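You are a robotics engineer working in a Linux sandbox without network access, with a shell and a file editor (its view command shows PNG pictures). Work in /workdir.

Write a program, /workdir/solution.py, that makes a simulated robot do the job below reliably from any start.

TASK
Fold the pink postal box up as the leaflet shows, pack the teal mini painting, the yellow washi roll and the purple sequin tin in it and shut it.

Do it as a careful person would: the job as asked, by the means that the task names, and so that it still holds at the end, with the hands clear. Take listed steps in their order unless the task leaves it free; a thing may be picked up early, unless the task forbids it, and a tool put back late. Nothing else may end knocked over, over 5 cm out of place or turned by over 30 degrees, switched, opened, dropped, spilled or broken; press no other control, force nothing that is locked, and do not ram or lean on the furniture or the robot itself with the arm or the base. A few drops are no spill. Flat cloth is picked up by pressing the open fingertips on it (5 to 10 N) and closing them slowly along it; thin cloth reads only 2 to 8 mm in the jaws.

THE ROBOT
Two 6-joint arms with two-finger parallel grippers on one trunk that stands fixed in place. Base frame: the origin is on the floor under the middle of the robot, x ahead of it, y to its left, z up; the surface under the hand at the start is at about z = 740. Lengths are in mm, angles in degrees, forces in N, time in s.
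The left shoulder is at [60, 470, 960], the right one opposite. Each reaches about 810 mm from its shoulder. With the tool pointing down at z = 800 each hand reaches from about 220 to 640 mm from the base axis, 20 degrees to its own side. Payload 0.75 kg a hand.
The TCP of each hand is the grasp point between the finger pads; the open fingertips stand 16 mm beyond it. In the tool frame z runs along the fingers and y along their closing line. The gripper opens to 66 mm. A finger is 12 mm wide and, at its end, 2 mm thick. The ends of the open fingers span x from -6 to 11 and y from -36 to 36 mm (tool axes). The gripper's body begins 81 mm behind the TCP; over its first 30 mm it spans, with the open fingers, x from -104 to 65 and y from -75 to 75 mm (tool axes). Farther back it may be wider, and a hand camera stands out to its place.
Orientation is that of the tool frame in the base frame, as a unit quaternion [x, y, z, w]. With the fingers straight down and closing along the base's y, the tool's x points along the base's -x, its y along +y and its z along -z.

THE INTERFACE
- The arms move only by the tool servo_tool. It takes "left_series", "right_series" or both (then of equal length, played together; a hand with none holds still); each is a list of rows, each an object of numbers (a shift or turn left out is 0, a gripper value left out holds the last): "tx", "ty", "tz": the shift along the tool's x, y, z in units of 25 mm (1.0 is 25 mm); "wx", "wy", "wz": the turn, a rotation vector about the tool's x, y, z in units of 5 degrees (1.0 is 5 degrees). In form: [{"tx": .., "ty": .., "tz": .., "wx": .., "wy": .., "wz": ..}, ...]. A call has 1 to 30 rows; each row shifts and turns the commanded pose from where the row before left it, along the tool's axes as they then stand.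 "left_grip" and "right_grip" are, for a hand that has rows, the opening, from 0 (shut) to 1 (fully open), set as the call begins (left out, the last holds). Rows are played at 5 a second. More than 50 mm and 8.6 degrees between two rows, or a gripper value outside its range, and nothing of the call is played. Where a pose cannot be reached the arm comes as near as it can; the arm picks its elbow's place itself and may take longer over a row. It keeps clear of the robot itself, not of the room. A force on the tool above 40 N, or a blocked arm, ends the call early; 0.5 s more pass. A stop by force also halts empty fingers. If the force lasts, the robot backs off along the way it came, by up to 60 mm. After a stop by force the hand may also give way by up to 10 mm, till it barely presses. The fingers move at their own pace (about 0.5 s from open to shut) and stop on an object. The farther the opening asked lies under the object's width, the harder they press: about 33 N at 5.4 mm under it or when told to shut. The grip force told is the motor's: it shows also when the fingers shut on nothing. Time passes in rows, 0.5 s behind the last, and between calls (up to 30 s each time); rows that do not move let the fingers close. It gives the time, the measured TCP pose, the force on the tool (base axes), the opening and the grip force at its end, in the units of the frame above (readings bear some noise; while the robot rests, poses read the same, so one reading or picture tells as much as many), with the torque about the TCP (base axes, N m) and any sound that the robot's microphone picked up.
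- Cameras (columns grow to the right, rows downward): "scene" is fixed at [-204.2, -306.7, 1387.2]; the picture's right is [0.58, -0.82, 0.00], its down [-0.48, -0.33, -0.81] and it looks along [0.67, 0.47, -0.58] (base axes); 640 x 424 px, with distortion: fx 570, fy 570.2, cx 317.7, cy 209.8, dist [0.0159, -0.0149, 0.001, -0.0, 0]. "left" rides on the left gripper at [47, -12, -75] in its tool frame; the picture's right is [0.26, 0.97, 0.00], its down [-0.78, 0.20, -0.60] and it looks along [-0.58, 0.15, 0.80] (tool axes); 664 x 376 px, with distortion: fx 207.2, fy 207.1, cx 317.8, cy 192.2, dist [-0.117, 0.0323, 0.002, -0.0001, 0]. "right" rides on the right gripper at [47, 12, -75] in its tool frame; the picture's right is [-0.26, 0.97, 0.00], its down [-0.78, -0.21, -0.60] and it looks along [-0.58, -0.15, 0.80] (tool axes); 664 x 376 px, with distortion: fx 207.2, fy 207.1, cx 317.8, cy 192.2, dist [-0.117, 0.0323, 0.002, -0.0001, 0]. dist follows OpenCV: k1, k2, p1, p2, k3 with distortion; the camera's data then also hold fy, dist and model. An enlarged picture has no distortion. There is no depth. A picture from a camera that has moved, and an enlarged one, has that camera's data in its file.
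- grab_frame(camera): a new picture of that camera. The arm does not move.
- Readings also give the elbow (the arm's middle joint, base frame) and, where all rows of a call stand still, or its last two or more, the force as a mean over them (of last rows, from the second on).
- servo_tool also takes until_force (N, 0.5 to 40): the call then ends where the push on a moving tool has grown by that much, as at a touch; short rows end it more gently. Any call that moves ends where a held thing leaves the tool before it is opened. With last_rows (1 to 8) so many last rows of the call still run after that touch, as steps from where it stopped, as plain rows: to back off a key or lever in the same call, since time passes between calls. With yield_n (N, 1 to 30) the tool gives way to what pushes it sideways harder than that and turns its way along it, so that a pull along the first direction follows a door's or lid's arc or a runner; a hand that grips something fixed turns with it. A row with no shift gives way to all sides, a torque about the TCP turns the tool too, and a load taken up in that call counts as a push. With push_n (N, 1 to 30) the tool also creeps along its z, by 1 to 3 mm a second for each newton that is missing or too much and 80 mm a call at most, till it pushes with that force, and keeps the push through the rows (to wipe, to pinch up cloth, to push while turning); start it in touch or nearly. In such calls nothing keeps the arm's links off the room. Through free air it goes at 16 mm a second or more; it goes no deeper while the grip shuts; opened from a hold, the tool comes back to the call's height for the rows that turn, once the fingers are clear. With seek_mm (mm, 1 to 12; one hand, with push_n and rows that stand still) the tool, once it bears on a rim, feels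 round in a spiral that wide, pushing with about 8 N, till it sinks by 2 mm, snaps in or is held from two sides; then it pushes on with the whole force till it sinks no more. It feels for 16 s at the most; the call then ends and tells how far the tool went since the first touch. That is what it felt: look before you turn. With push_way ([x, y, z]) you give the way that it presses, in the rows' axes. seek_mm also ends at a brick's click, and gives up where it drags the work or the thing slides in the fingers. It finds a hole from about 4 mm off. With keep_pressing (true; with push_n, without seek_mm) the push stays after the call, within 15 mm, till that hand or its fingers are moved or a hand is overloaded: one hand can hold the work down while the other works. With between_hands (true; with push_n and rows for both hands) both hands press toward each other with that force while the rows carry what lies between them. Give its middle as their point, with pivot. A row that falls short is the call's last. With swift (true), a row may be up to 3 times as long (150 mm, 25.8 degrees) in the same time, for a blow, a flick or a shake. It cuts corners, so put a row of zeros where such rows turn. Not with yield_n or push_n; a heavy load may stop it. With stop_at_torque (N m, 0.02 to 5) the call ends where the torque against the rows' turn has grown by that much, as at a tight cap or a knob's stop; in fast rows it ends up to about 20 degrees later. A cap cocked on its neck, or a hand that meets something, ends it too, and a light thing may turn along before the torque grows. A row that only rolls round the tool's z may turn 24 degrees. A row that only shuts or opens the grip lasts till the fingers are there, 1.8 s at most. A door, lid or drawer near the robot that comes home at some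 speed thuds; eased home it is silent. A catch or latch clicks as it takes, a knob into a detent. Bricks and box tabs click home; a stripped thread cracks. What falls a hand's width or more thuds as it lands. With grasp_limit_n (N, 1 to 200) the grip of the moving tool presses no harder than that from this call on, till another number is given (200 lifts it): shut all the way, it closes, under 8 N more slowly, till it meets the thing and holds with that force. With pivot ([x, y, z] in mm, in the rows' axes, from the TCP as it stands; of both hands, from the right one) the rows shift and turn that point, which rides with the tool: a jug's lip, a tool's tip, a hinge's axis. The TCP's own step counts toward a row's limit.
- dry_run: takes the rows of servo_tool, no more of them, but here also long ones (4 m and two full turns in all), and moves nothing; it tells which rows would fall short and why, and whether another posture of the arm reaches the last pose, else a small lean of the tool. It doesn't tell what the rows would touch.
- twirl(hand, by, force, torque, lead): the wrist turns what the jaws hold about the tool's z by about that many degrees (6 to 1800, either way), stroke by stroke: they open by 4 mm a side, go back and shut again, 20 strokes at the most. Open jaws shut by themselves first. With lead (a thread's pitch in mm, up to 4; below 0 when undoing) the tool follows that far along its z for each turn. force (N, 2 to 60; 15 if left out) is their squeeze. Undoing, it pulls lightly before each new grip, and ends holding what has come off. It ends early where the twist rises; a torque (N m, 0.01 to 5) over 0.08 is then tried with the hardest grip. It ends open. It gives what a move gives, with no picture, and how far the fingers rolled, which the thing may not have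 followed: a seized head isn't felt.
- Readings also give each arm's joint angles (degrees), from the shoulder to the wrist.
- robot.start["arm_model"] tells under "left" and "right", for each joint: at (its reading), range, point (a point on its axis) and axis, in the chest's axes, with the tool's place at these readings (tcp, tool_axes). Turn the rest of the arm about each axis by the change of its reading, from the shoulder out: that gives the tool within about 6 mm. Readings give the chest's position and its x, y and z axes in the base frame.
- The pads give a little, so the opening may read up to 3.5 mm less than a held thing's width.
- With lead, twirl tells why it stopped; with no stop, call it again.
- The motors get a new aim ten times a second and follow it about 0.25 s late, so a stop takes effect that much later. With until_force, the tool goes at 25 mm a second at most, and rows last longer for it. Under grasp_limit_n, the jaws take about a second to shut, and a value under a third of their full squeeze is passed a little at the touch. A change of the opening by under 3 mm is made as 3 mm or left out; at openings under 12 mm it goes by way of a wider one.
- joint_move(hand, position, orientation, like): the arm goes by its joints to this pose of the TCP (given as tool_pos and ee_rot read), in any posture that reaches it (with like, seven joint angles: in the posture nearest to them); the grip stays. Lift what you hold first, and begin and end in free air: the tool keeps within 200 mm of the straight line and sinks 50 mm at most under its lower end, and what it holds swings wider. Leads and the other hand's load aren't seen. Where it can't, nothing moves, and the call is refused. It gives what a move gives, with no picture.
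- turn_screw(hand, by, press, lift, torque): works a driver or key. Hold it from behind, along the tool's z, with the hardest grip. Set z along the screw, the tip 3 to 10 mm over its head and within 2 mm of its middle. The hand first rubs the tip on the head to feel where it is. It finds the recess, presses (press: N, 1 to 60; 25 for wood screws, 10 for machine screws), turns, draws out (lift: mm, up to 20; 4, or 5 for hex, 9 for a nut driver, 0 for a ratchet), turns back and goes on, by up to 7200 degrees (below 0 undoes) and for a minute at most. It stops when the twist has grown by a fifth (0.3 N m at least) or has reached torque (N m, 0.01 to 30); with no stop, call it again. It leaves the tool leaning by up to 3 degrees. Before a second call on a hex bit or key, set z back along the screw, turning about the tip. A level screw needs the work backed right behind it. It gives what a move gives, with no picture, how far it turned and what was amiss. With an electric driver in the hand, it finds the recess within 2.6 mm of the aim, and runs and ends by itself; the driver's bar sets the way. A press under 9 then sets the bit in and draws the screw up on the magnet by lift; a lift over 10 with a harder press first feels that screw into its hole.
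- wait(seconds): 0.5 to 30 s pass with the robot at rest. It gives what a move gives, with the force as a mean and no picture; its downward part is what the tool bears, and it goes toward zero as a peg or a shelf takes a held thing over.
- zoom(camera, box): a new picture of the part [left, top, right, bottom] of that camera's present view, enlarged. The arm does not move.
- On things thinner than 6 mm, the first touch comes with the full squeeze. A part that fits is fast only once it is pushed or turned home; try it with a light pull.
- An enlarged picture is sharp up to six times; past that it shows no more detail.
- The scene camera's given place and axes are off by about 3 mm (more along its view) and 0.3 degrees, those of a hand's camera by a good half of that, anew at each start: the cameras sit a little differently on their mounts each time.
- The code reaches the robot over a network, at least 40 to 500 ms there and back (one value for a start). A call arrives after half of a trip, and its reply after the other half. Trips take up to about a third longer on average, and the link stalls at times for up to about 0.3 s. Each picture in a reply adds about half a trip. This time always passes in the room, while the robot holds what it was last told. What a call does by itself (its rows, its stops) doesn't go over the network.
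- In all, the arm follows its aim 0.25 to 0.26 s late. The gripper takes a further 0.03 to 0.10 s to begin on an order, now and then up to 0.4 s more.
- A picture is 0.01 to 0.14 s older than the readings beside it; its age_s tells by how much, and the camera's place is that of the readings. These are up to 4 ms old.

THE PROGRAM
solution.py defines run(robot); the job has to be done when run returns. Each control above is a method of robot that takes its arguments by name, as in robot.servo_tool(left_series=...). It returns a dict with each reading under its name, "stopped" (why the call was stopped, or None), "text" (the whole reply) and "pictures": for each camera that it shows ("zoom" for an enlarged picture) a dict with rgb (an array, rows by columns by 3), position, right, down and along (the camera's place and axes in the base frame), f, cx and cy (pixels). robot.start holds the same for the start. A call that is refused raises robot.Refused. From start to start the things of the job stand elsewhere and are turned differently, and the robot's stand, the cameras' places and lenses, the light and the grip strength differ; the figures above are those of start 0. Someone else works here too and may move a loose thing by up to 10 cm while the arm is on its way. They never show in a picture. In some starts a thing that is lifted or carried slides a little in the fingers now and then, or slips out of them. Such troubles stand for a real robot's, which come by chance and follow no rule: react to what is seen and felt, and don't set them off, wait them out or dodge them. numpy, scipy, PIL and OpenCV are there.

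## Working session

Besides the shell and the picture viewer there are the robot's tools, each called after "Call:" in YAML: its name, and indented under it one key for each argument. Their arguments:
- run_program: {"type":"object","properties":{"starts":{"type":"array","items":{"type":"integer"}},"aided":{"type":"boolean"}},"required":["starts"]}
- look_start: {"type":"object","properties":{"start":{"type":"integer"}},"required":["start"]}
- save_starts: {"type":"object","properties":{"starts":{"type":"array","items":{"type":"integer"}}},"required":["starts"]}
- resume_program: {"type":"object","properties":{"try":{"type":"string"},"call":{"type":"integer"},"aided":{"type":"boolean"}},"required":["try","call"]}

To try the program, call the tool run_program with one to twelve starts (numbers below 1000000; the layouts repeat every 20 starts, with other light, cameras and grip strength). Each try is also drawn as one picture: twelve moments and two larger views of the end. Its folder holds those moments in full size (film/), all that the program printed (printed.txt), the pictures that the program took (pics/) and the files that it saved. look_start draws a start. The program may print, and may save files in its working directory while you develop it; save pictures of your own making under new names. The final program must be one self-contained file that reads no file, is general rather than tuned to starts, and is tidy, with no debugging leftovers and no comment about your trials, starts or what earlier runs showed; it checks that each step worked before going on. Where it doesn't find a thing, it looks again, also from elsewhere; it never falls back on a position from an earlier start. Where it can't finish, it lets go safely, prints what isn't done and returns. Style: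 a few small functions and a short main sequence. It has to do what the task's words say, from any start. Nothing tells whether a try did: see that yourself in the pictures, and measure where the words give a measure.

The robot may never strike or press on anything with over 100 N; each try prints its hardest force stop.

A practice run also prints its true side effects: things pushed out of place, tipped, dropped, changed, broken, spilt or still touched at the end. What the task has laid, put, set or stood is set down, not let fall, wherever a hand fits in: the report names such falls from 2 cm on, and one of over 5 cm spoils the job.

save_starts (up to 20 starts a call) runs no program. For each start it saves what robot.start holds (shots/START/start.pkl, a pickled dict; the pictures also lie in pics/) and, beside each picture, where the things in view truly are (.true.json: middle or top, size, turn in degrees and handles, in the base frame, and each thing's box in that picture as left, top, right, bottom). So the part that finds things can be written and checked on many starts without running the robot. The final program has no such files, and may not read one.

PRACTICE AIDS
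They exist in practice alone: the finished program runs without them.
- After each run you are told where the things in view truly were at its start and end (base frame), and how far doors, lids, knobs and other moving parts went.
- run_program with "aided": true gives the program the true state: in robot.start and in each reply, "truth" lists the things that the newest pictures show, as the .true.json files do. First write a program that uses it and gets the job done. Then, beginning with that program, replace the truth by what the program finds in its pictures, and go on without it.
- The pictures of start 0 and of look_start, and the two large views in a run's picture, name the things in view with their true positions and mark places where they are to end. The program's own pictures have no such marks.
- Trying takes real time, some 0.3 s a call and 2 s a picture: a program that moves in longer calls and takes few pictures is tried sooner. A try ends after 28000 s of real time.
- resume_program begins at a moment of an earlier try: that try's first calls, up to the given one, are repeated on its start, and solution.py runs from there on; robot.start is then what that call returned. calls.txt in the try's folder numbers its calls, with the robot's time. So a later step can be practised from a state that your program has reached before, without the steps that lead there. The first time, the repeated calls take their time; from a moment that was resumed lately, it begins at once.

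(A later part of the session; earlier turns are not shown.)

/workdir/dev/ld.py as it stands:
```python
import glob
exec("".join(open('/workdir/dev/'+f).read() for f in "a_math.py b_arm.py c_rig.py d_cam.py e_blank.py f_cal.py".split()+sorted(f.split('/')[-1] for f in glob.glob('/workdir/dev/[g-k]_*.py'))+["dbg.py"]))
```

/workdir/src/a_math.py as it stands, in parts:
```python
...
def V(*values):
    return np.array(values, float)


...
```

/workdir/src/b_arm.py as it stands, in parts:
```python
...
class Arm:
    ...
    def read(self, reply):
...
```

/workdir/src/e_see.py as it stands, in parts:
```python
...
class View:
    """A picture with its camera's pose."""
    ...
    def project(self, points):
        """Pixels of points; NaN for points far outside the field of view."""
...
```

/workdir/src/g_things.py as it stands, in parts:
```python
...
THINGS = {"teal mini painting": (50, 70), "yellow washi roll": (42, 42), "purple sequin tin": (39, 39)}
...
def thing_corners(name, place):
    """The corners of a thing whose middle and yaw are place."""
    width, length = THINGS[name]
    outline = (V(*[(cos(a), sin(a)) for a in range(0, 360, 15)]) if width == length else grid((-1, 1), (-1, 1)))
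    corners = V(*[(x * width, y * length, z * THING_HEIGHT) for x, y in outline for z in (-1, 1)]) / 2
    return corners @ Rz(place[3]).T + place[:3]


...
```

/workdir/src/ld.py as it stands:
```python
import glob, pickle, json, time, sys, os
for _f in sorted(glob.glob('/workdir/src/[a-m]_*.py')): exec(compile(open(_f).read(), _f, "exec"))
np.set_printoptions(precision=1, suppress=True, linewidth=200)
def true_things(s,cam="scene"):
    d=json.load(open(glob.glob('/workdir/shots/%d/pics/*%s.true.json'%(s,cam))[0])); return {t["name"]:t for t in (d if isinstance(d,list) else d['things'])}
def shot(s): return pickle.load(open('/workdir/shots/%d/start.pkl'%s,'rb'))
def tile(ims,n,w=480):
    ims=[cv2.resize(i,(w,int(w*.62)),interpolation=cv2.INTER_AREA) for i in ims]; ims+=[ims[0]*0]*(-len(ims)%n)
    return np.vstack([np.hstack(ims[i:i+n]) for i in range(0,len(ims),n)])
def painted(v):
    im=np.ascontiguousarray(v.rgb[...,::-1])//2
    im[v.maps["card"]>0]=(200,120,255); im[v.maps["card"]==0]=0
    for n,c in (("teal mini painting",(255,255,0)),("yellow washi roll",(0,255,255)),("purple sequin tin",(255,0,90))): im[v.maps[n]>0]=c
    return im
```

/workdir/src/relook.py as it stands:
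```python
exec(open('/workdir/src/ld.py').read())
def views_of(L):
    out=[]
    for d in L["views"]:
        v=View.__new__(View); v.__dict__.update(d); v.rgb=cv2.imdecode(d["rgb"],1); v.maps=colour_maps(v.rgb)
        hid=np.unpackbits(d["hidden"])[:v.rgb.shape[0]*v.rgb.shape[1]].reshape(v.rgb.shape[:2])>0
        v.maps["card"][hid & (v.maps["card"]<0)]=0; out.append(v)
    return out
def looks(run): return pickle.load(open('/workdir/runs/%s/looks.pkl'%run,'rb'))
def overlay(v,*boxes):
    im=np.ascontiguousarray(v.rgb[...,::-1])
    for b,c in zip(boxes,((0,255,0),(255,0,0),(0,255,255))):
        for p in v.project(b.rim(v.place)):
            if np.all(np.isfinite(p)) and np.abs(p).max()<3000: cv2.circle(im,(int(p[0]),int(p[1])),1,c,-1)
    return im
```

```bash
cd /workdir/runs && for s in 6 2 8; do echo == $s; awk '/^STEP 8/,/^STEP 9/' 073_start$s/log.txt | cut -c1-170; done
```

```text
== 6
STEP 8 roll_front call 159 clock 419.4
[160] roll_front:1042 R w65.9 f9,7,3 | 
[161] roll_front:1042 R w65.9 f1,1,-7 | 
[162] look_over:679 L w23.8 f-1,-1,-9 | 
[165]   LOOK [427.9 241.3  -1.5] err [ 0.2 -0.4  0.1] F=-1(-0) T=1(+1) I=0(-0)
[167] take_far_side:955 L w35.8 f4,-1,4 | 
[168] take_far_side:956 L w35.8 f4,-0,4 | 
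[169] take_far_side:957 L w1.9 f18,-4,-1 | ebf=86
[170] raise_front:991 R w0.0 f-7,-7,4 e-3,-2,-4 | 
[171] raise_front:992 L w1.9 f-2,-1,-8 | box=428,244,787,-1,17 Sf=67
[172] raise_front:993 R w0.0 f-12,-15,6 e4,-3,-3 | box=431,252,786,-2,17
[173] raise_front:995 L w1.9 f5,1,4 R w0.0 f-14,-17,3 | box=424,247,752,-1,1 Sf=88 ebf=84 F=42 T=12 I=9
[174] roll_front:1048 L w1.9 f-16,11,3 e4,2,-0 R w0.0 f12,7,-6 | box=395,70,752,0,1 F=45 T=10
[175] roll_front:1050 L w1.9 f0,1,12 e-1,4,-5 | box=389,71,750,0,0 Sn=87 I=7
[178]   LOOK [394.3  68.6  -0.4] err [ 0.2  0.5 -0.1] F=45(-0) ebf=90(+7)
[179] curl_front:1010 R w65.8 f-10,-11,2 | efn=89 eff=89 F=86
[180] curl_front:1012 R w65.9 f3,-3,9 e9,0,9 | efn=95 eff=92 F=90 T=70 I=15
[181] curl_front:1014 R w57.8 f-9,-13,5 e4,1,5 | box=389,73,749,-1,0 T=78 I=32
[182] curl_front:1014 R w44.2 f-4,-7,-0 e4,2,6 | Sn=89 efn=93 T=85 I=45 stopped in row 3 (right hand): the held thing left the tool; the commanded pose is now the
[183] curl_front:1014 R w44.2 f3,1,1 e4,2,6 | 
[184] curl_front:1014 R w24.6 f1,1,-0 e6,3,15 | box=392,79,752,-2,2 Sf=90 efn=90 T=97 I=56 stopped in row 3 (right hand): the held thing left the tool; the commanded pose
[185] curl_front:1014 R w33.1 f-1,-5,4 e4,5,14 | box=394,78,749,-2,0 eff=90 T=93 I=47
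[186] curl_front:1014 R w20.3 f2,4,1 e4,6,17 | eff=91 T=96 I=63 stopped in row 3 (right hand): the held thing left the tool; the commanded pose is now the
[187] curl_front:1014 R w20.3 f2,3,3 e5,6,17 | 
[188] curl_front:1014 R w20.0 f1,2,0 e4,10,19 |  stopped in row 3 (right hand): the held thing left the tool; the commanded pose is now the
[189] curl_front:1014 R w19.8 f-9,-17,4 e4,8,21 | box=394,76,750,-1,0
[192]   LOOK [399.5  69.8  -1.3] err [ 0.3 -3.2  0.3] T=90(-6) I=90(+26) ebf=90(+7)
[193] latch_front:1022 R w30.1 f-8,-16,3 e4,8,20 | I=58
[194] latch_front:1024 R w30.1 f-9,-14,5 e3,10,19 | I=63
[195] latch_front:1024 R w30.1 f-2,-1,4 e3,9,18 | 
[196] latch_front:1025 R w20.5 f-7,-10,7 e3,8,18 | T=87 I=80
FAILED [196] step 8 roll_front:1056/latch_front:1026 the doubled front wall is not in the right hand
== 2
STEP 8 roll_front call 159 clock 389.9
[160] roll_front:1042 R w66.0 f9,6,2 | box=425,242,749,0,0
[161] roll_front:1042 R w66.0 f2,2,-7 e-2,2,-5 | 
[162] look_over:679 L w24.0 f-1,-0,-8 | 
[165]   LOOK [425.6 241.9  -0.1] err [ 0.5  0.2 -0. ] F=-1(-1) T=0(+1) I=1(+1)
[167] spot_things:790 R w66.0 f-8,-12,-4 | 
[169] spot_things:792 R w66.0 f2,2,-8 | 
[170] spot_things:790 R w66.0 f-17,-20,-10 | 
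[172] spot_things:792 R w66.0 f10,4,5 | 
[173] take_far_side:955 L w36.0 f4,-1,4 | 
[174] take_far_side:956 L w36.0 f0,1,5 | 
[175] take_far_side:957 L w2.0 f18,-2,-0 | 
[176] raise_front:991 R w0.0 f-10,-9,6 e-3,-4,-3 | box=425,240,750,0,0
[177] raise_front:992 L w2.0 f-2,-1,-8 | box=426,242,784,0,16 Sn=87 Sf=66
[178] raise_front:993 R w0.0 f-13,-16,6 e6,-5,-4 | box=428,247,783,0,16
[179] raise_front:995 L w2.0 f5,2,5 R w0.0 f-15,-16,2 e2,-4,-0 | box=426,245,750,0,1 Sf=87 F=42 T=10 I=9
[180] roll_front:1048 L w2.0 f-14,10,2 R w0.0 f12,8,-7 e6,2,1 | box=398,67,751,1,1 F=47 T=7 I=7
[181] roll_front:1050 L w2.0 f10,-4,11 | box=396,67,751,1,2 Sf=89 eff=86
[184]   LOOK [390.9  67.5  -0.4] err [-5.8  0.6 -1.6] F=47(+1) Sf=81(-9)
[185] curl_front:1010 R w65.6 f-10,-10,3 | box=396,67,749,0,0 Sn=84 efn=89 eff=89 F=87
[186] curl_front:1012 R w66.0 f2,-3,10 e8,1,7 | efn=96 F=90 T=68 I=18
[187] curl_front:1014 R w56.0 f-9,-12,6 e6,1,6 | Sn=87 I=41
[188] curl_front:1014 R w43.6 f-8,-12,5 e6,2,6 | box=396,69,749,-1,0 efn=93 T=77 I=54
[189] curl_front:1014 R w32.8 f1,2,0 e3,3,4 | Sn=89 T=84 I=66 stopped in row 3 (right hand): the held thing left the tool; the commanded pose is now the
[190] curl_front:1014 R w32.8 f1,2,-0 e3,3,4 | 
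[191] curl_front:1014 R w20.8 f-11,-17,2 e4,4,11 | box=397,72,753,-1,3 efn=90 T=91 I=73
[192] curl_front:1014 R w20.4 f-10,-16,2 e3,7,14 | box=396,69,753,-1,2
[195]   LOOK [392.   68.6  -1. ] err [-5.  -0.4 -0.7] I=90(+17)
[196] latch_front:1022 R w30.8 f1,-0,1 e3,7,13 | box=396,68,750,0,0 T=88 I=68
[197] latch_front:1024 R w30.8 f-9,-15,5 e3,6,15 | I=72
[198] latch_front:1024 R w30.8 f-0,-1,3 e3,6,15 | 
[199] latch_front:1025 R w16.0 f-5,-8,7 e3,5,15 | box=397,70,749,0,0 T=74 I=98
FAILED [199] step 8 roll_front:1056/latch_front:1026 the doubled front wall is not in the right hand
== 8
STEP 8 roll_front call 157 clock 395.9
[158] roll_front:1042 R w65.9 f10,7,3 | 
[159] roll_front:1042 R w65.9 f1,2,-8 | 
[160] look_over:679 L w23.8 f-3,-1,-8 | 
[163]   LOOK [402.7 254.6  -0.4] err [-0.5 -0.3 -0.1] F=-0(-0) T=1(+1) I=0(+0)
[165] take_far_side:955 L w35.7 f-15,0,-1 | 
[166] take_far_side:955 L w35.7 f5,-0,5 | 
[167] take_far_side:956 L w35.7 f4,-0,4 | 
[168] take_far_side:957 L w1.7 f16,-1,-0 | 
[169] raise_front:991 R w0.0 f-6,-7,4 e-3,-2,-2 | 
[170] raise_front:992 L w1.7 f-4,0,-8 e-1,1,-6 | box=404,259,783,-1,15 Sf=69
[171] raise_front:993 R w0.0 f-11,-16,6 e4,-4,-2 | box=405,265,782,-1,15
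[172] raise_front:995 L w1.7 f6,3,4 R w0.0 f-14,-18,2 | box=403,261,750,-1,1 Sn=87 Sf=88 F=43 T=10 I=9
[173] roll_front:1048 L w1.7 f-15,10,3 R w0.0 f12,7,-8 | box=393,70,752,0,0 F=46 T=8
[174] roll_front:1050 L w1.7 f0,-0,10 | box=392,70,749,0,0 I=7
[177]   LOOK [392.6  67.2  -0.2] err [-0.6 -0.2  0.1] F=46(-1)
[178] curl_front:1010 R w65.9 f-9,-10,6 e5,0,5 | Sn=85 efn=88 eff=88 F=77 T=18 I=14
[179] curl_front:1012 R w65.9 f3,0,9 e6,2,8 | efn=96 F=90 T=69 I=16
[180] curl_front:1014 R w56.2 f-7,-12,7 e6,2,7 | Sn=87 T=74 I=33
[181] curl_front:1014 R w43.3 f-9,-14,6 e5,2,7 | box=392,72,749,-1,0 efn=94 eff=92 T=76 I=53
[182] curl_front:1014 R w32.9 f3,5,1 e3,3,5 | efn=90 eff=90 T=84 I=64 stopped in row 3 (right hand): the held thing left the tool; the commanded pose is now the
[183] curl_front:1014 R w32.7 f-6,-7,-1 e2,2,5 | I=66
[184] curl_front:1014 R w20.3 f-9,-19,1 e4,4,13 | box=392,74,754,-1,4 Sn=89 Sf=91 T=90 I=73
[185] curl_front:1014 R w19.9 f1,2,0 e4,6,16 | box=393,71,753,0,2 stopped in row 3 (right hand): the held thing left the tool; the commanded pose is now the
[186] curl_front:1014 R w20.1 f1,0,3 e4,6,16 | 
[189]   LOOK [394.2  68.7  -0.1] err [-0.   0.2 -0.2] I=90(+17)
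[190] latch_front:1022 R w30.2 f-4,-6,3 e3,6,15 | box=392,71,750,0,1 Sf=89 T=88 I=68
[191] latch_front:1024 R w30.2 f-10,-15,5 e4,9,19 | 
[192] latch_front:1024 R w30.2 f4,7,4 e5,8,17 | I=70
[193] latch_front:1025 R w8.4 f-3,-6,6 e6,4,15 | box=395,76,749,-1,0 T=76 I=104
[194] latch_front:1029 R w24.3 f-2,-3,4 e5,5,15 | 
[195] latch_front:1031 R w24.3 f10,20,-4 e4,5,15 | 
[196] latch_front:1032 R w24.3 f2,5,-6 e-0,0,11 | 
[197] latch_front:1032 | 
[198] latch_front:1032 R w0.0 f-8,-14,1 | box=394,74,750,-1,0
[199] latch_front:1034 R w0.0 f2,4,7 | 
[200] latch_front:1034 R w0.0 f1,5,16 | T=80 I=100 heard: click, click
[201] latch_front:1034 R w0.0 f-2,-2,20 | 
[202] latch_front:1034 R w0.0 f2,3,27 | 
[203] latch_front:1036 R w0.0 f-2,-0,-7 e0,-1,-5 | 
[204] roll_front:1057 L w29.8 f4,0,1 e-1,4,-2 | 
[205] roll_front:1058 L w29.8 f15,-9,-5 e6,-1,14 | 
STEP 9 fold_back call 205 clock 475.8
```

```bash
cd /workdir/runs && tail -18 073_start17/log.txt | cut -c1-200
```

```text
[66] raise_side:877 L w30.0 f-0,-1,-6 e1,-0,-4 | Sf=64
[67] look_over:679 L w30.0 f13,-3,0 | 
[70]   LOOK [395.2 243.9  -0.4] err [ 1.3 -0.1  0. ] Sn=2(+1)
[71] lift_side:842 L w65.9 f3,-2,6 | 
[72] lift_side:843 L w65.9 f-2,-1,13 | 
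[73] lift_side:845 L w65.9 f-10,5,6 e5,-2,1 | box=407,243,749,-1,0
[74] lift_side:847 L w65.9 f3,-8,10 | 
[75] lift_side:850 L w64.0 f-0,-4,17 | 
[76] lift_side:852 L w63.6 f-13,5,7 e3,-0,-1 | box=412,244,750,-1,0 Sn=53
[77] lift_side:854 L w63.6 f-9,3,5 e3,-0,-1 | 
[78] lift_side:856 L w65.9 f12,-4,-7 | box=410,247,750,-1,1 Sn=27 B=-2
[79] lift_side:857 L w65.9 f-2,-0,-8 | 
[80] look_over:679 L w65.9 f12,-3,-1 | 
[83]   LOOK [410.2 245.5  -0.6] err [ 1.3 -0.6  0.1] Sn=26(-0)
[84] raise_side:869 L w65.9 f1,-2,5 | 
[85] raise_side:870 L w51.1 f-10,5,8 | box=412,247,749,0,0 B=0
[86] raise_side:871 L w44.4 f-1,1,4 e-33,-3,-33 | box=417,246,749,0,0 Sn=29 stopped in row 2 (left hand): the force on the tool passed its limit at 40 N (the readings
FAILED [86] step 1 start_sides:1355/start_side:890/raise_side:871 stopped in row 2 (left hand): the force on the tool passed its limit at 40 N (the readings are from after the 
```

```bash
cd /workdir/runs && ls 073_start2; sed -n 186,193p 073_start2/calls.txt | cut -c1-600; grep -rh "left the tool" --include=printed.txt . | cut -c1-330 | sort | uniq | head -8
```

```text
calls.txt
film
film.png
log.txt
looks.pkl
pics
printed.txt
sheet.png
solution.py
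states.pkl
186 451.2 s servo_tool
187 452.3 s servo_tool
188 453.5 s servo_tool
189 455.5 s servo_tool
190 456.2 s servo_tool
191 457.4 s servo_tool
192 458.6 s servo_tool
193 458.7 s zoom
<run_path>.Failed: stopped in row 3 (right hand): the held thing left the tool; the commanded pose is now the measured one
```

View /workdir/runs/073_start6/sheet.png

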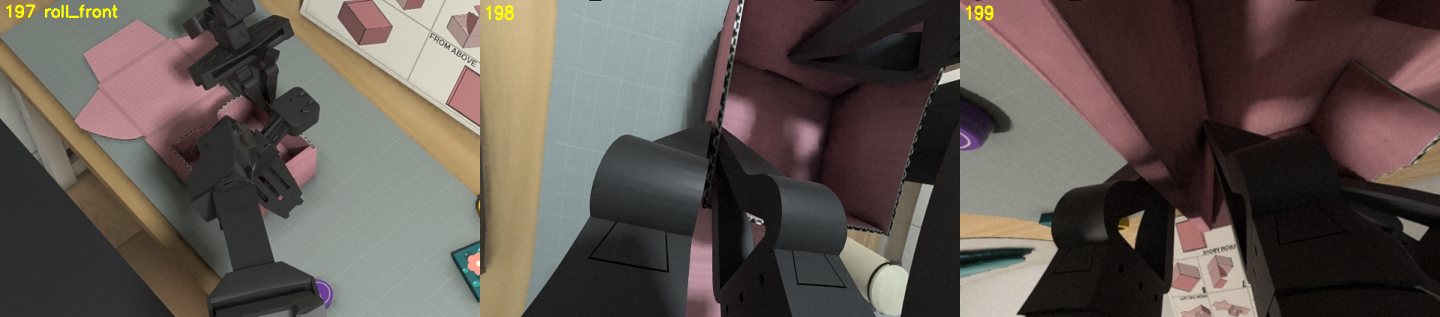

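```bash
cd /workdir/runs && for s in 6 2 8 17; do echo == $s; grep -E "raise_side:(869|870|871)|LOOK.*S[nf]=[12][0-9]" 073_start$s/log.txt | cut -c1-120; done; echo; awk '/^STEP 9/,0' 073_start8/log.txt | grep -v "look_over" | cut -c1-150
```

```text
== 6
[60]   LOOK [475.9  83.   -0.5] err [ 0.3 -0.2  0.1] Sn=25(-0)
[61] raise_side:869 L w65.9 f4,-3,4 | 
[62] raise_side:870 L w55.0 f-1,0,8 | box=470,87,749,0,0 Sn=22
[63] raise_side:871 L w1.9 f-13,14,3 | box=472,86,752,-1,2 Sn=88
[83]   LOOK [408.9 243.5   0.8] err [ 0.2 -0.4  0.2] Sf=26(+1)
[84] raise_side:869 L w65.9 f5,-2,4 | 
[85] raise_side:870 L w53.3 f-3,0,8 | Sf=22
[86] raise_side:871 L w2.1 f14,-7,-2 e0,-1,5 | Sf=88
== 2
[60]   LOOK [476.  195.5   0.3] err [-0.   0.2  0. ] Sn=25(+0)
[61] raise_side:869 L w66.0 f-2,3,5 | 
[62] raise_side:870 L w54.0 f0,-0,8 | 
[63] raise_side:871 L w2.0 f-10,6,-2 e3,-2,12 | box=480,196,759,0,5 Sn=83 Sf=2
[83]   LOOK [411.8 245.6   1.1] err [0.7 0.1 0.1] Sf=24(-0)
[84] raise_side:869 L w66.0 f4,-2,4 | 
[85] raise_side:870 L w51.2 f-6,4,9 | box=414,245,749,1,0
[86] raise_side:871 L w2.0 f17,-7,-4 | box=410,246,750,2,0 Sf=88
== 8
[58]   LOOK [427.6 253.3   0.3] err [ 0.1 -0.2  0.1] Sn=24(-0)
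[59] raise_side:869 L w65.9 f3,-4,5 | 
[60] raise_side:870 L w52.6 f-11,7,8 | 
[61] raise_side:871 L w1.7 f-9,3,-2 e2,-2,5 | box=431,256,758,0,4 Sn=84 Sf=2
[81]   LOOK [384.1 254.5   0.7] err [-0.1 -0.2  0. ] Sf=24(-0)
[82] raise_side:869 L w65.9 f5,-2,4 | 
[83] raise_side:870 L w45.0 f11,-5,-0 e2,-1,5 | Sf=27
[84] raise_side:871 L w1.9 f16,-8,-2 | Sf=89
== 17
[60]   LOOK [331.9 184.3  -0.2] err [0.4 0.4 0.1] Sf=25(-0)
[61] raise_side:869 L w65.9 f2,-2,4 | 
[62] raise_side:870 L w54.8 f1,1,8 | box=334,185,749,0,0 Sf=22
[63] raise_side:871 L w1.9 f11,-8,-4 | box=332,186,749,0,0 Sf=89
[83]   LOOK [410.2 245.5  -0.6] err [ 1.3 -0.6  0.1] Sn=26(-0)
[84] raise_side:869 L w65.9 f1,-2,5 | 
[85] raise_side:870 L w51.1 f-10,5,8 | box=412,247,749,0,0 B=0
[86] raise_side:871 L w44.4 f-1,1,4 e-33,-3,-33 | box=417,246,749,0,0 Sn=29 stopped in row 2 (left hand): the force on t
FAILED [86] step 1 start_sides:1355/start_side:890/raise_side:871 stopped in row 2 (left hand): the force on the tool pa

STEP 9 fold_back call 205 clock 475.8
[210]   LOOK [394.5  71.8  -0.7] err [-0.4  0.4  0. ] T=90(+9) I=90(-9) B=-0(+1)
[211] take_front:1091 R w35.9 f3,4,4 | 
[212] take_front:1091 R w35.9 f-10,-16,4 | 
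[213] take_front:1091 R w8.4 f-11,-19,2 | box=395,76,750,-1,0
[214] fold_back:1109 R w8.4 f5,11,-5 | box=394,65,783,-1,31
[217]   LOOK [394.7  71.8  -0.6] err [-0.8 -0.7  0. ] floor=30(-1) T=90(+9) I=90(-9)
[218] fold_back:1111 L w65.7 f3,-0,6 e2,-1,5 | 
[219] fold_back:1111 L w65.7 f-8,4,3 e4,-1,6 | 
[220] fold_back:1111 L w1.7 f-7,2,-1 e5,-1,4 | 
[221] fold_back:1112 L w1.7 f-4,14,-4 e3,-0,11 R w8.6 f-8,-19,3 | box=393,75,754,1,4 L=3
[222] fold_back:1113 | 
[223] fold_back:1114 L w1.7 f2,-2,7 e3,-2,7 | box=393,74,750,0,1 B=46 L=-5
[224] fold_back:1115 L w15.8 f0,-3,5 e4,-1,7 | B=41 L=-2
[225] fold_back:1115 L w15.8 f10,-4,-5 e5,-1,7 | 
STEP 10 fold_wing near call 225 clock 520.8
[229]   LOOK [394.1  71.7  -0. ] err [-0.1  0.9 -0.1] T=90(+9) I=90(-10) B=37(+1) L=-1(+1) wn=-1(-2)
[230] fold_wing:1127 L w65.7 f3,1,7 e1,-3,2 | 
[231] fold_wing:1127 L w65.7 f-8,4,5 e2,-2,5 | 
[232] fold_wing:1127 L w1.9 f-4,1,5 e3,-3,3 | B=41
[233] fold_wing:1128 L w1.7 f-9,-1,8 e3,-2,3 | B=34
[234] fold_wing:1129 L w2.1 f-16,0,2 e5,-1,5 | box=396,74,752,-2,2 L=-5 fl=-38 wn=155
[235] fold_wing:1130 | 
[236] fold_wing:1131 L w1.9 f12,-4,-5 e3,-2,6 | box=394,75,752,-1,2 B=37 L=-3 fl=-20 wn=91
[237] fold_wing:1132 L w16.0 f12,-2,-3 e5,-2,7 | 
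[238] fold_wing:1132 L w16.0 f-1,-1,-8 e8,1,9 | 
[243]   LOOK [394.9  72.4  -0.4] err [0.1 1.1 0.1] T=90(+10) I=90(-10) B=37(+3) L=-5(-2) fl=-19(+1) wn=92(+1)
STEP 11 fold_wing far call 243 clock 566.8
[247]   LOOK [394.8  72.4  -0.4] err [0.  1.1 0.1] T=90(+10) I=90(-10) B=37(+3) L=-5(-2) wf=0(-1)
[248] fold_wing:1127 L w65.5 f-19,-1,-4 | 
[249] fold_wing:1127 L w65.5 f6,1,3 e4,-4,13 | 
[250] fold_wing:1127 L w65.5 f6,0,3 e3,-2,5 | B=36
[251] fold_wing:1127 L w1.9 f1,1,3 e2,-2,4 | 
[252] fold_wing:1128 L w1.7 f-1,-1,4 e2,-2,3 | 
[253] fold_wing:1129 L w1.9 f2,-1,5 e1,-3,7 | fl=-43 wf=156
[254] fold_wing:1130 | 
[255] fold_wing:1131 L w1.7 f-14,0,-1 e2,-2,9 | fl=-23 wf=93
[256] fold_wing:1132 L w15.8 f-13,3,2 e3,-1,9 | 
[257] fold_wing:1132 L w15.8 f-3,-1,-8 e3,1,6 | 
[262]   LOOK [394.8  73.   -0.6] err [-0.   1.6  0.1] T=90(+10) I=90(-10) B=34(+2) L=-4(-1) fl=-23(+0) wf=92(-0)
STEP 12 fold_flap call 262 clock 616.4
[266]   LOOK [394.7  72.9  -0.5] err [0.  1.5 0. ] T=90(+10) I=90(-10) B=33(+2) L=-3(-0) fl=-24(-0)
[267] fold_flap:1142 L w65.9 f-12,-3,6 e-0,-7,3 | B=34
[268] fold_flap:1142 L w65.9 f12,4,-9 e4,-2,2 | 
[269] fold_flap:1142 L w1.9 f8,2,-2 e4,-3,1 | 
[270] fold_flap:1144 L w1.9 f-14,3,-2 e5,-1,9 | B=24 L=1 fl=58
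[271] fold_flap:1144 L w1.9 f-16,14,5 e9,-1,10 | box=395,74,750,-1,1 B=10 fl=135
[272] fold_flap:1144 L w1.7 f13,-9,-2 e7,-4,7 | B=25 fl=74
[273] fold_flap:1144 L w1.9 f-14,7,-4 e4,-2,10 | box=393,76,753,0,3 fl=66
[274] fold_flap:1145 L w16.0 f-11,7,-1 e6,0,12 | B=36
[275] fold_flap:1145 L w16.0 f-6,5,-8 e3,1,2 | 
[276] fold_flap:1146 R w30.2 f5,9,-0 | box=393,76,749,-1,0 B=20
[277] fold_flap:1146 R w30.2 f9,19,-5 e-1,-2,-7 | 
[278] fold_flap:1147 R w30.2 f2,2,-8 | 
[282]   LOOK [394.2  72.2  -0.5] err [-0.3 -0.9 -0. ] T=90(+10) I=90(-9) B=19(-1) L=1(+1) fl=66(-0)
STEP 13 bring_back call 282 clock 660.2
[286]   LOOK [394.2  72.3  -0.6] err [-0.3 -0.8 -0. ] T=90(+10) I=90(-9) B=19(-1)
[287] take_far_side:955 L w35.9 f4,-1,5 e2,-8,21 | 
[288] take_far_side:956 L w35.9 f-14,8,3 e4,-3,7 | box=393,76,751,-1,1
[289] take_far_side:957 L w1.7 f17,-9,-0 e4,-2,6 | box=398,77,750,0,0
[290] bring_back:1158 L w1.7 f13,-5,-6 e4,-4,7 | box=404,224,753,-1,2
[291] bring_back:1160 L w29.8 f16,-3,-6 e1,-2,5 | box=404,224,750,-1,1 B=18
[292] bring_back:1160 L w29.8 f-4,-1,-7 e4,-1,6 | 
STEP 14 pack teal mini painting call 292 clock 679.2
[296]   LOOK [404.4 219.9  -0.7] err [-0.2 -1.4 -0. ] T=92(+12) I=92(-7) B=16(-2) eff=85(-5)
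[298] measure_thing:1235 R w65.9 f2,0,5 | 
[300] measure_thing:1235 R w65.9 f-6,-9,-1 | 
[301]   THING teal mini painting [ 367.9 -149.4  744.4  143. ] err [ 11.6   8.  -11.6] 2
[302] carry:1259 R w65.9 f2,3,5 | 
[303] carry:1260 R w65.9 f-0,-3,15 e0,-0,6 | 
[304] carry:1261 R w49.2 f-4,-2,18 e-4,2,6 | 
[305] carry:1263 R w49.2 f-2,-5,4 | painting=268,-25,772,-67,0
[306] carry:1265 R w49.2 f-1,-1,4 e-1,-1,-5 | painting=267,-23,757,-67,0
[307] carry:1266 R w56.2 f1,2,0 e-1,-1,-5 | 
[308] carry:1267 R w56.2 f-1,-1,-8 e-0,-0,-3 | 
[309] pack:1322 R w56.2 f2,3,-8 | 
[311] measure_thing:1235 L w65.7 f1,-4,4 e7,-3,11 | 
[313] measure_thing:1235 L w65.7 f-8,14,-2 e6,-1,6 | 
[314]   THING teal mini painting [688.8 446.2 756.  529.6] err [420.6 471.7   0. ] 57
FAILED [314] step 14 teal mini painting pack:1315/best_grasp:1252 the teal mini painting cannot be grasped where it lies
```

```bash
cd /workdir && sed -n 64,85p dev/h_fold.py | cut -c1-220
```

```text
    def held(self, radius, angle, rock, width=CARD):
        """The pose with the outer fingertip on the panel's outer face, at this distance from the crease."""
        point = (self.crease - CARD / 2 * Z + radius * (cos(angle) * self.out + sin(angle) * Z)
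                 + CARD / 2 * (sin(angle) * self.out - cos(angle) * Z))
        return self.box.pose(point, closing(self.way, rock * self.outer), (0, self.outer * width / 2, 0))

    def pinch(self):
        rest = self.box.angles[self.name]
        inside = 66 - self.length * cos(rest) - 6
        self.rig.move(self.hand, self.pose(inside, 66, 0, 4)); self.tell("over")
        self.radius = self.length * (1 - sin(rest)) + 5
        self.play([self.pose(inside + 2, 66, 0, 3)] * 4, 0, grasp_limit_n=14); self.tell("shut")
        self.play(between(self.pose(inside + 2, 66, 0, 3), self.held(self.radius, 90, 0), 5, 5), grasp_limit_n=200); self.tell("up")

    def overfold(self, angle):
        r = self.radius
        self.play([self.held(r, 90, 0)] * 6, push_n=3); self.tell("seat"); print(self.rig.reply["text"][-300:])
        self.play([self.held(r, a, a - 90) for a in np.linspace(90, angle, 11)], push_n=3); self.tell("rock")

    def unhand(self, first, last):
        r = self.radius
        self.play([self.held(r, a, a - 90) for a in np.linspace(first, last, 11)]); self.tell("back")
```

```bash
cd /workdir/src && python3 - <<'E'
exec(open('/workdir/src/relook.py').read())
ims=[]
for L in looks("073_start8"):
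    if "name" in L:
        print(L["n"],L["middle"],L["true"])
        for v in views_of(L):
            im=np.ascontiguousarray(v.rgb[...,::-1]); 
            e=cv2.morphologyEx(v.maps[L["name"]].astype(np.uint8),cv2.MORPH_GRADIENT,np.ones((2,2))); im[e>0]=(255,255,255)
            for p in v.project(thing_corners(L["name"],L["true"])): cv2.circle(im,(int(p[0]),int(p[1])),2,(0,0,255),-1)
            ims.append(im)
cv2.imwrite('/tmp/a.png',tile(ims,2,664))
E
```

```text
301 [ 346. -172.  756.] [ 356.3 -157.4  756.   -39. ]
314 [256. -37. 756.] [268.2 -25.5 756.  -67. ]
```

View /tmp/a.png

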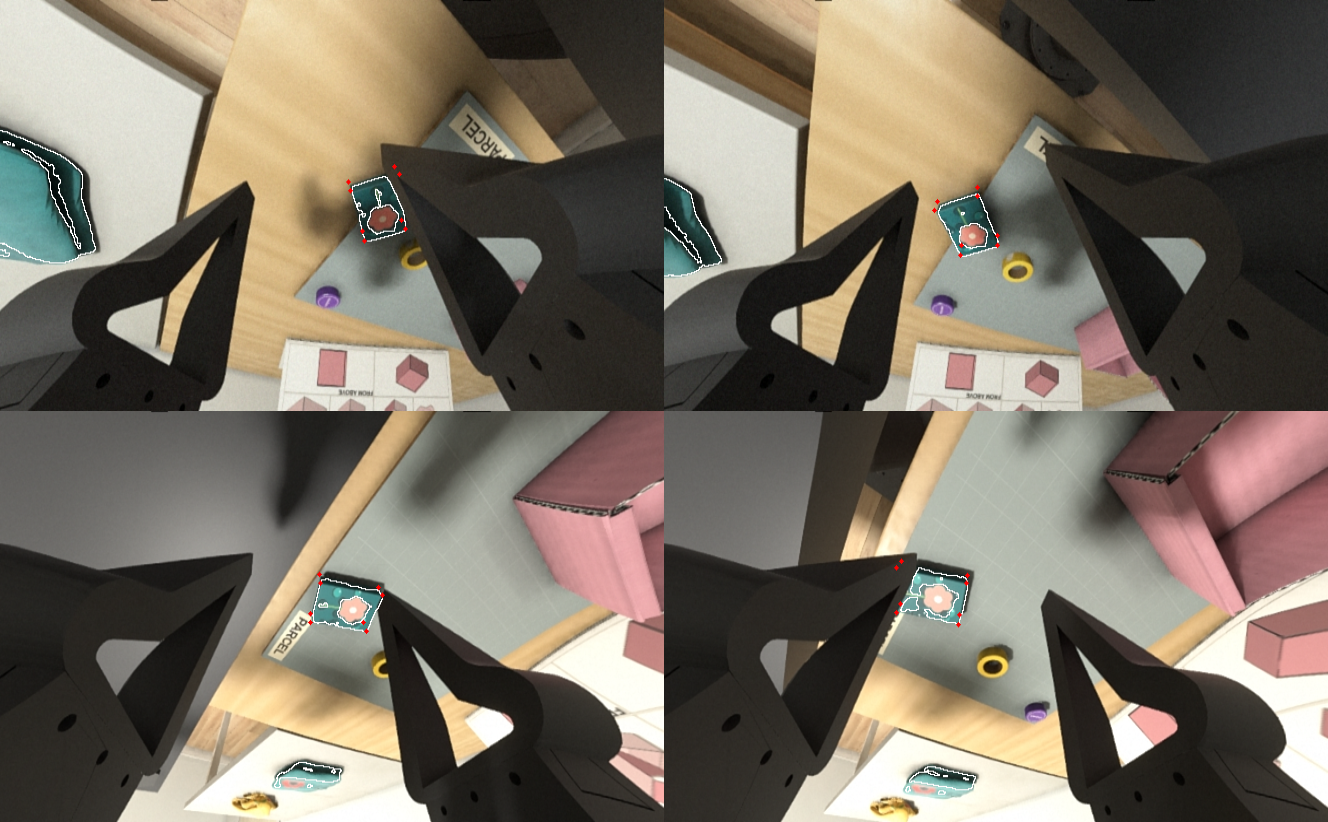

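```bash
cd /workdir/src && python3 - <<'E'
exec(open('/workdir/src/ld.py').read())
ims=[]
for s in range(20):
    T={}
    for cam in ("left","right","scene"): T.update(true_things(s,cam))
    b=V(*T["pink postal box"]["centre"])
    print(s,b[:2], " | ".join("%s t%d"%(np.round(V(*T[n]["centre"])).astype(int),T[n]["tilt"]) if n in T else "?" for n in THINGS))
print([T[n]["size"] for n in THINGS])
for s in range(0,40):
    st=shot(s); v=View(st["pictures"]["right"]); T=true_things(s,"right")
    for n in THINGS:
        if n in T and s%2==0:
            l,t,r,b=T[n]["box"]; cx,cy=int((l+r)/2),int((t+b)/2)
            c=np.ascontiguousarray(v.rgb[...,::-1])[max(cy-25,0):cy+25,max(cx-25,0):cx+25]
            if c.shape[:2]==(50,50): ims.append(cv2.resize(c,(100,100),interpolation=cv2.INTER_CUBIC))
ims+=[ims[0]*0]*(-len(ims)%12)
cv2.imwrite('/tmp/a.png',np.vstack([np.hstack(ims[i:i+12]) for i in range(0,len(ims),12)]))
E
```

```text
0 [420. 243.] [411 -80 756] t0 | [310 -14 756] t0 | [ 381 -186  752] t14
1 [405. 175.] [ 544 -137  756] t0 | [ 309 -152  756] t0 | [502  -5 756] t0
2 [464. 196.] [ 567 -118  756] t0 | [578  19 756] t0 | [459 -77 756] t0
3 [406. 126.] [ 530 -172  756] t0 | [ 316 -191  756] t0 | [ 452 -272  756] t0
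4 [457. 131.] [ 581 -217  756] t0 | [563 -99 756] t0 | [ 399 -202  756] t0
5 [455. 266.] [ 389 -133  756] t0 | [382  11 756] t0 | [355 -57 756] t0
6 [456.  88.] [ 528 -248  756] t0 | [ 607 -195  756] t0 | [ 344 -131  756] t0
7 [407. 137.] [ 304 -144  756] t0 | [ 456 -269  756] t0 | [ 442 -175  756] t0
8 [405. 254.] [ 356 -155  756] t0 | [383 -64 756] t0 | [ 522 -116  756] t0
9 [360. 220.] [ 316 -201  754] t11 | [ 352 -104  756] t0 | [ 485 -137  756] t0
10 [358. 238.] [402 -25 756] t0 | [ 353 -100  756] t0 | [ 428 -187  752] t16
11 [357. 182.] [474 -97 756] t0 | [ 274 -185  756] t0 | [ 427 -181  756] t0
12 [413.  68.] [ 472 -270  756] t0 | [ 556 -235  756] t0 | [ 323 -183  756] t0
13 [404. 235.] [315 -33 756] t0 | [510  60 756] t0 | [ 458 -110  756] t0
14 [399. 179.] [ 409 -229  756] t0 | [ 499 -200  756] t0 | [ 562 -122  753] t18
15 [420.  93.] [ 433 -330  754] t9 | [ 451 -193  756] t0 | [ 344 -188  756] t0
16 [406. 261.] [527 -29 756] t0 | [310  74 756] t0 | [ 384 -133  756] t0
17 [350. 184.] [ 435 -219  756] t0 | [ 511 -120  753] t17 | [ 309 -106  756] t0
18 [453. 237.] [ 413 -121  756] t0 | [ 563 -103  756] t0 | [362 -36 756] t0
19 [370. 293.] [474 -48 756] t0 | [512  37 756] t0 | [481 103 756] t0
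[[50.0, 70.0, 16.0], [42.0, 42.0, 16.0], [39.0, 39.0, 16.0]]Traceback (most recent call last):
  File "<stdin>", line 13, in <module>
KeyError: 'box'
```

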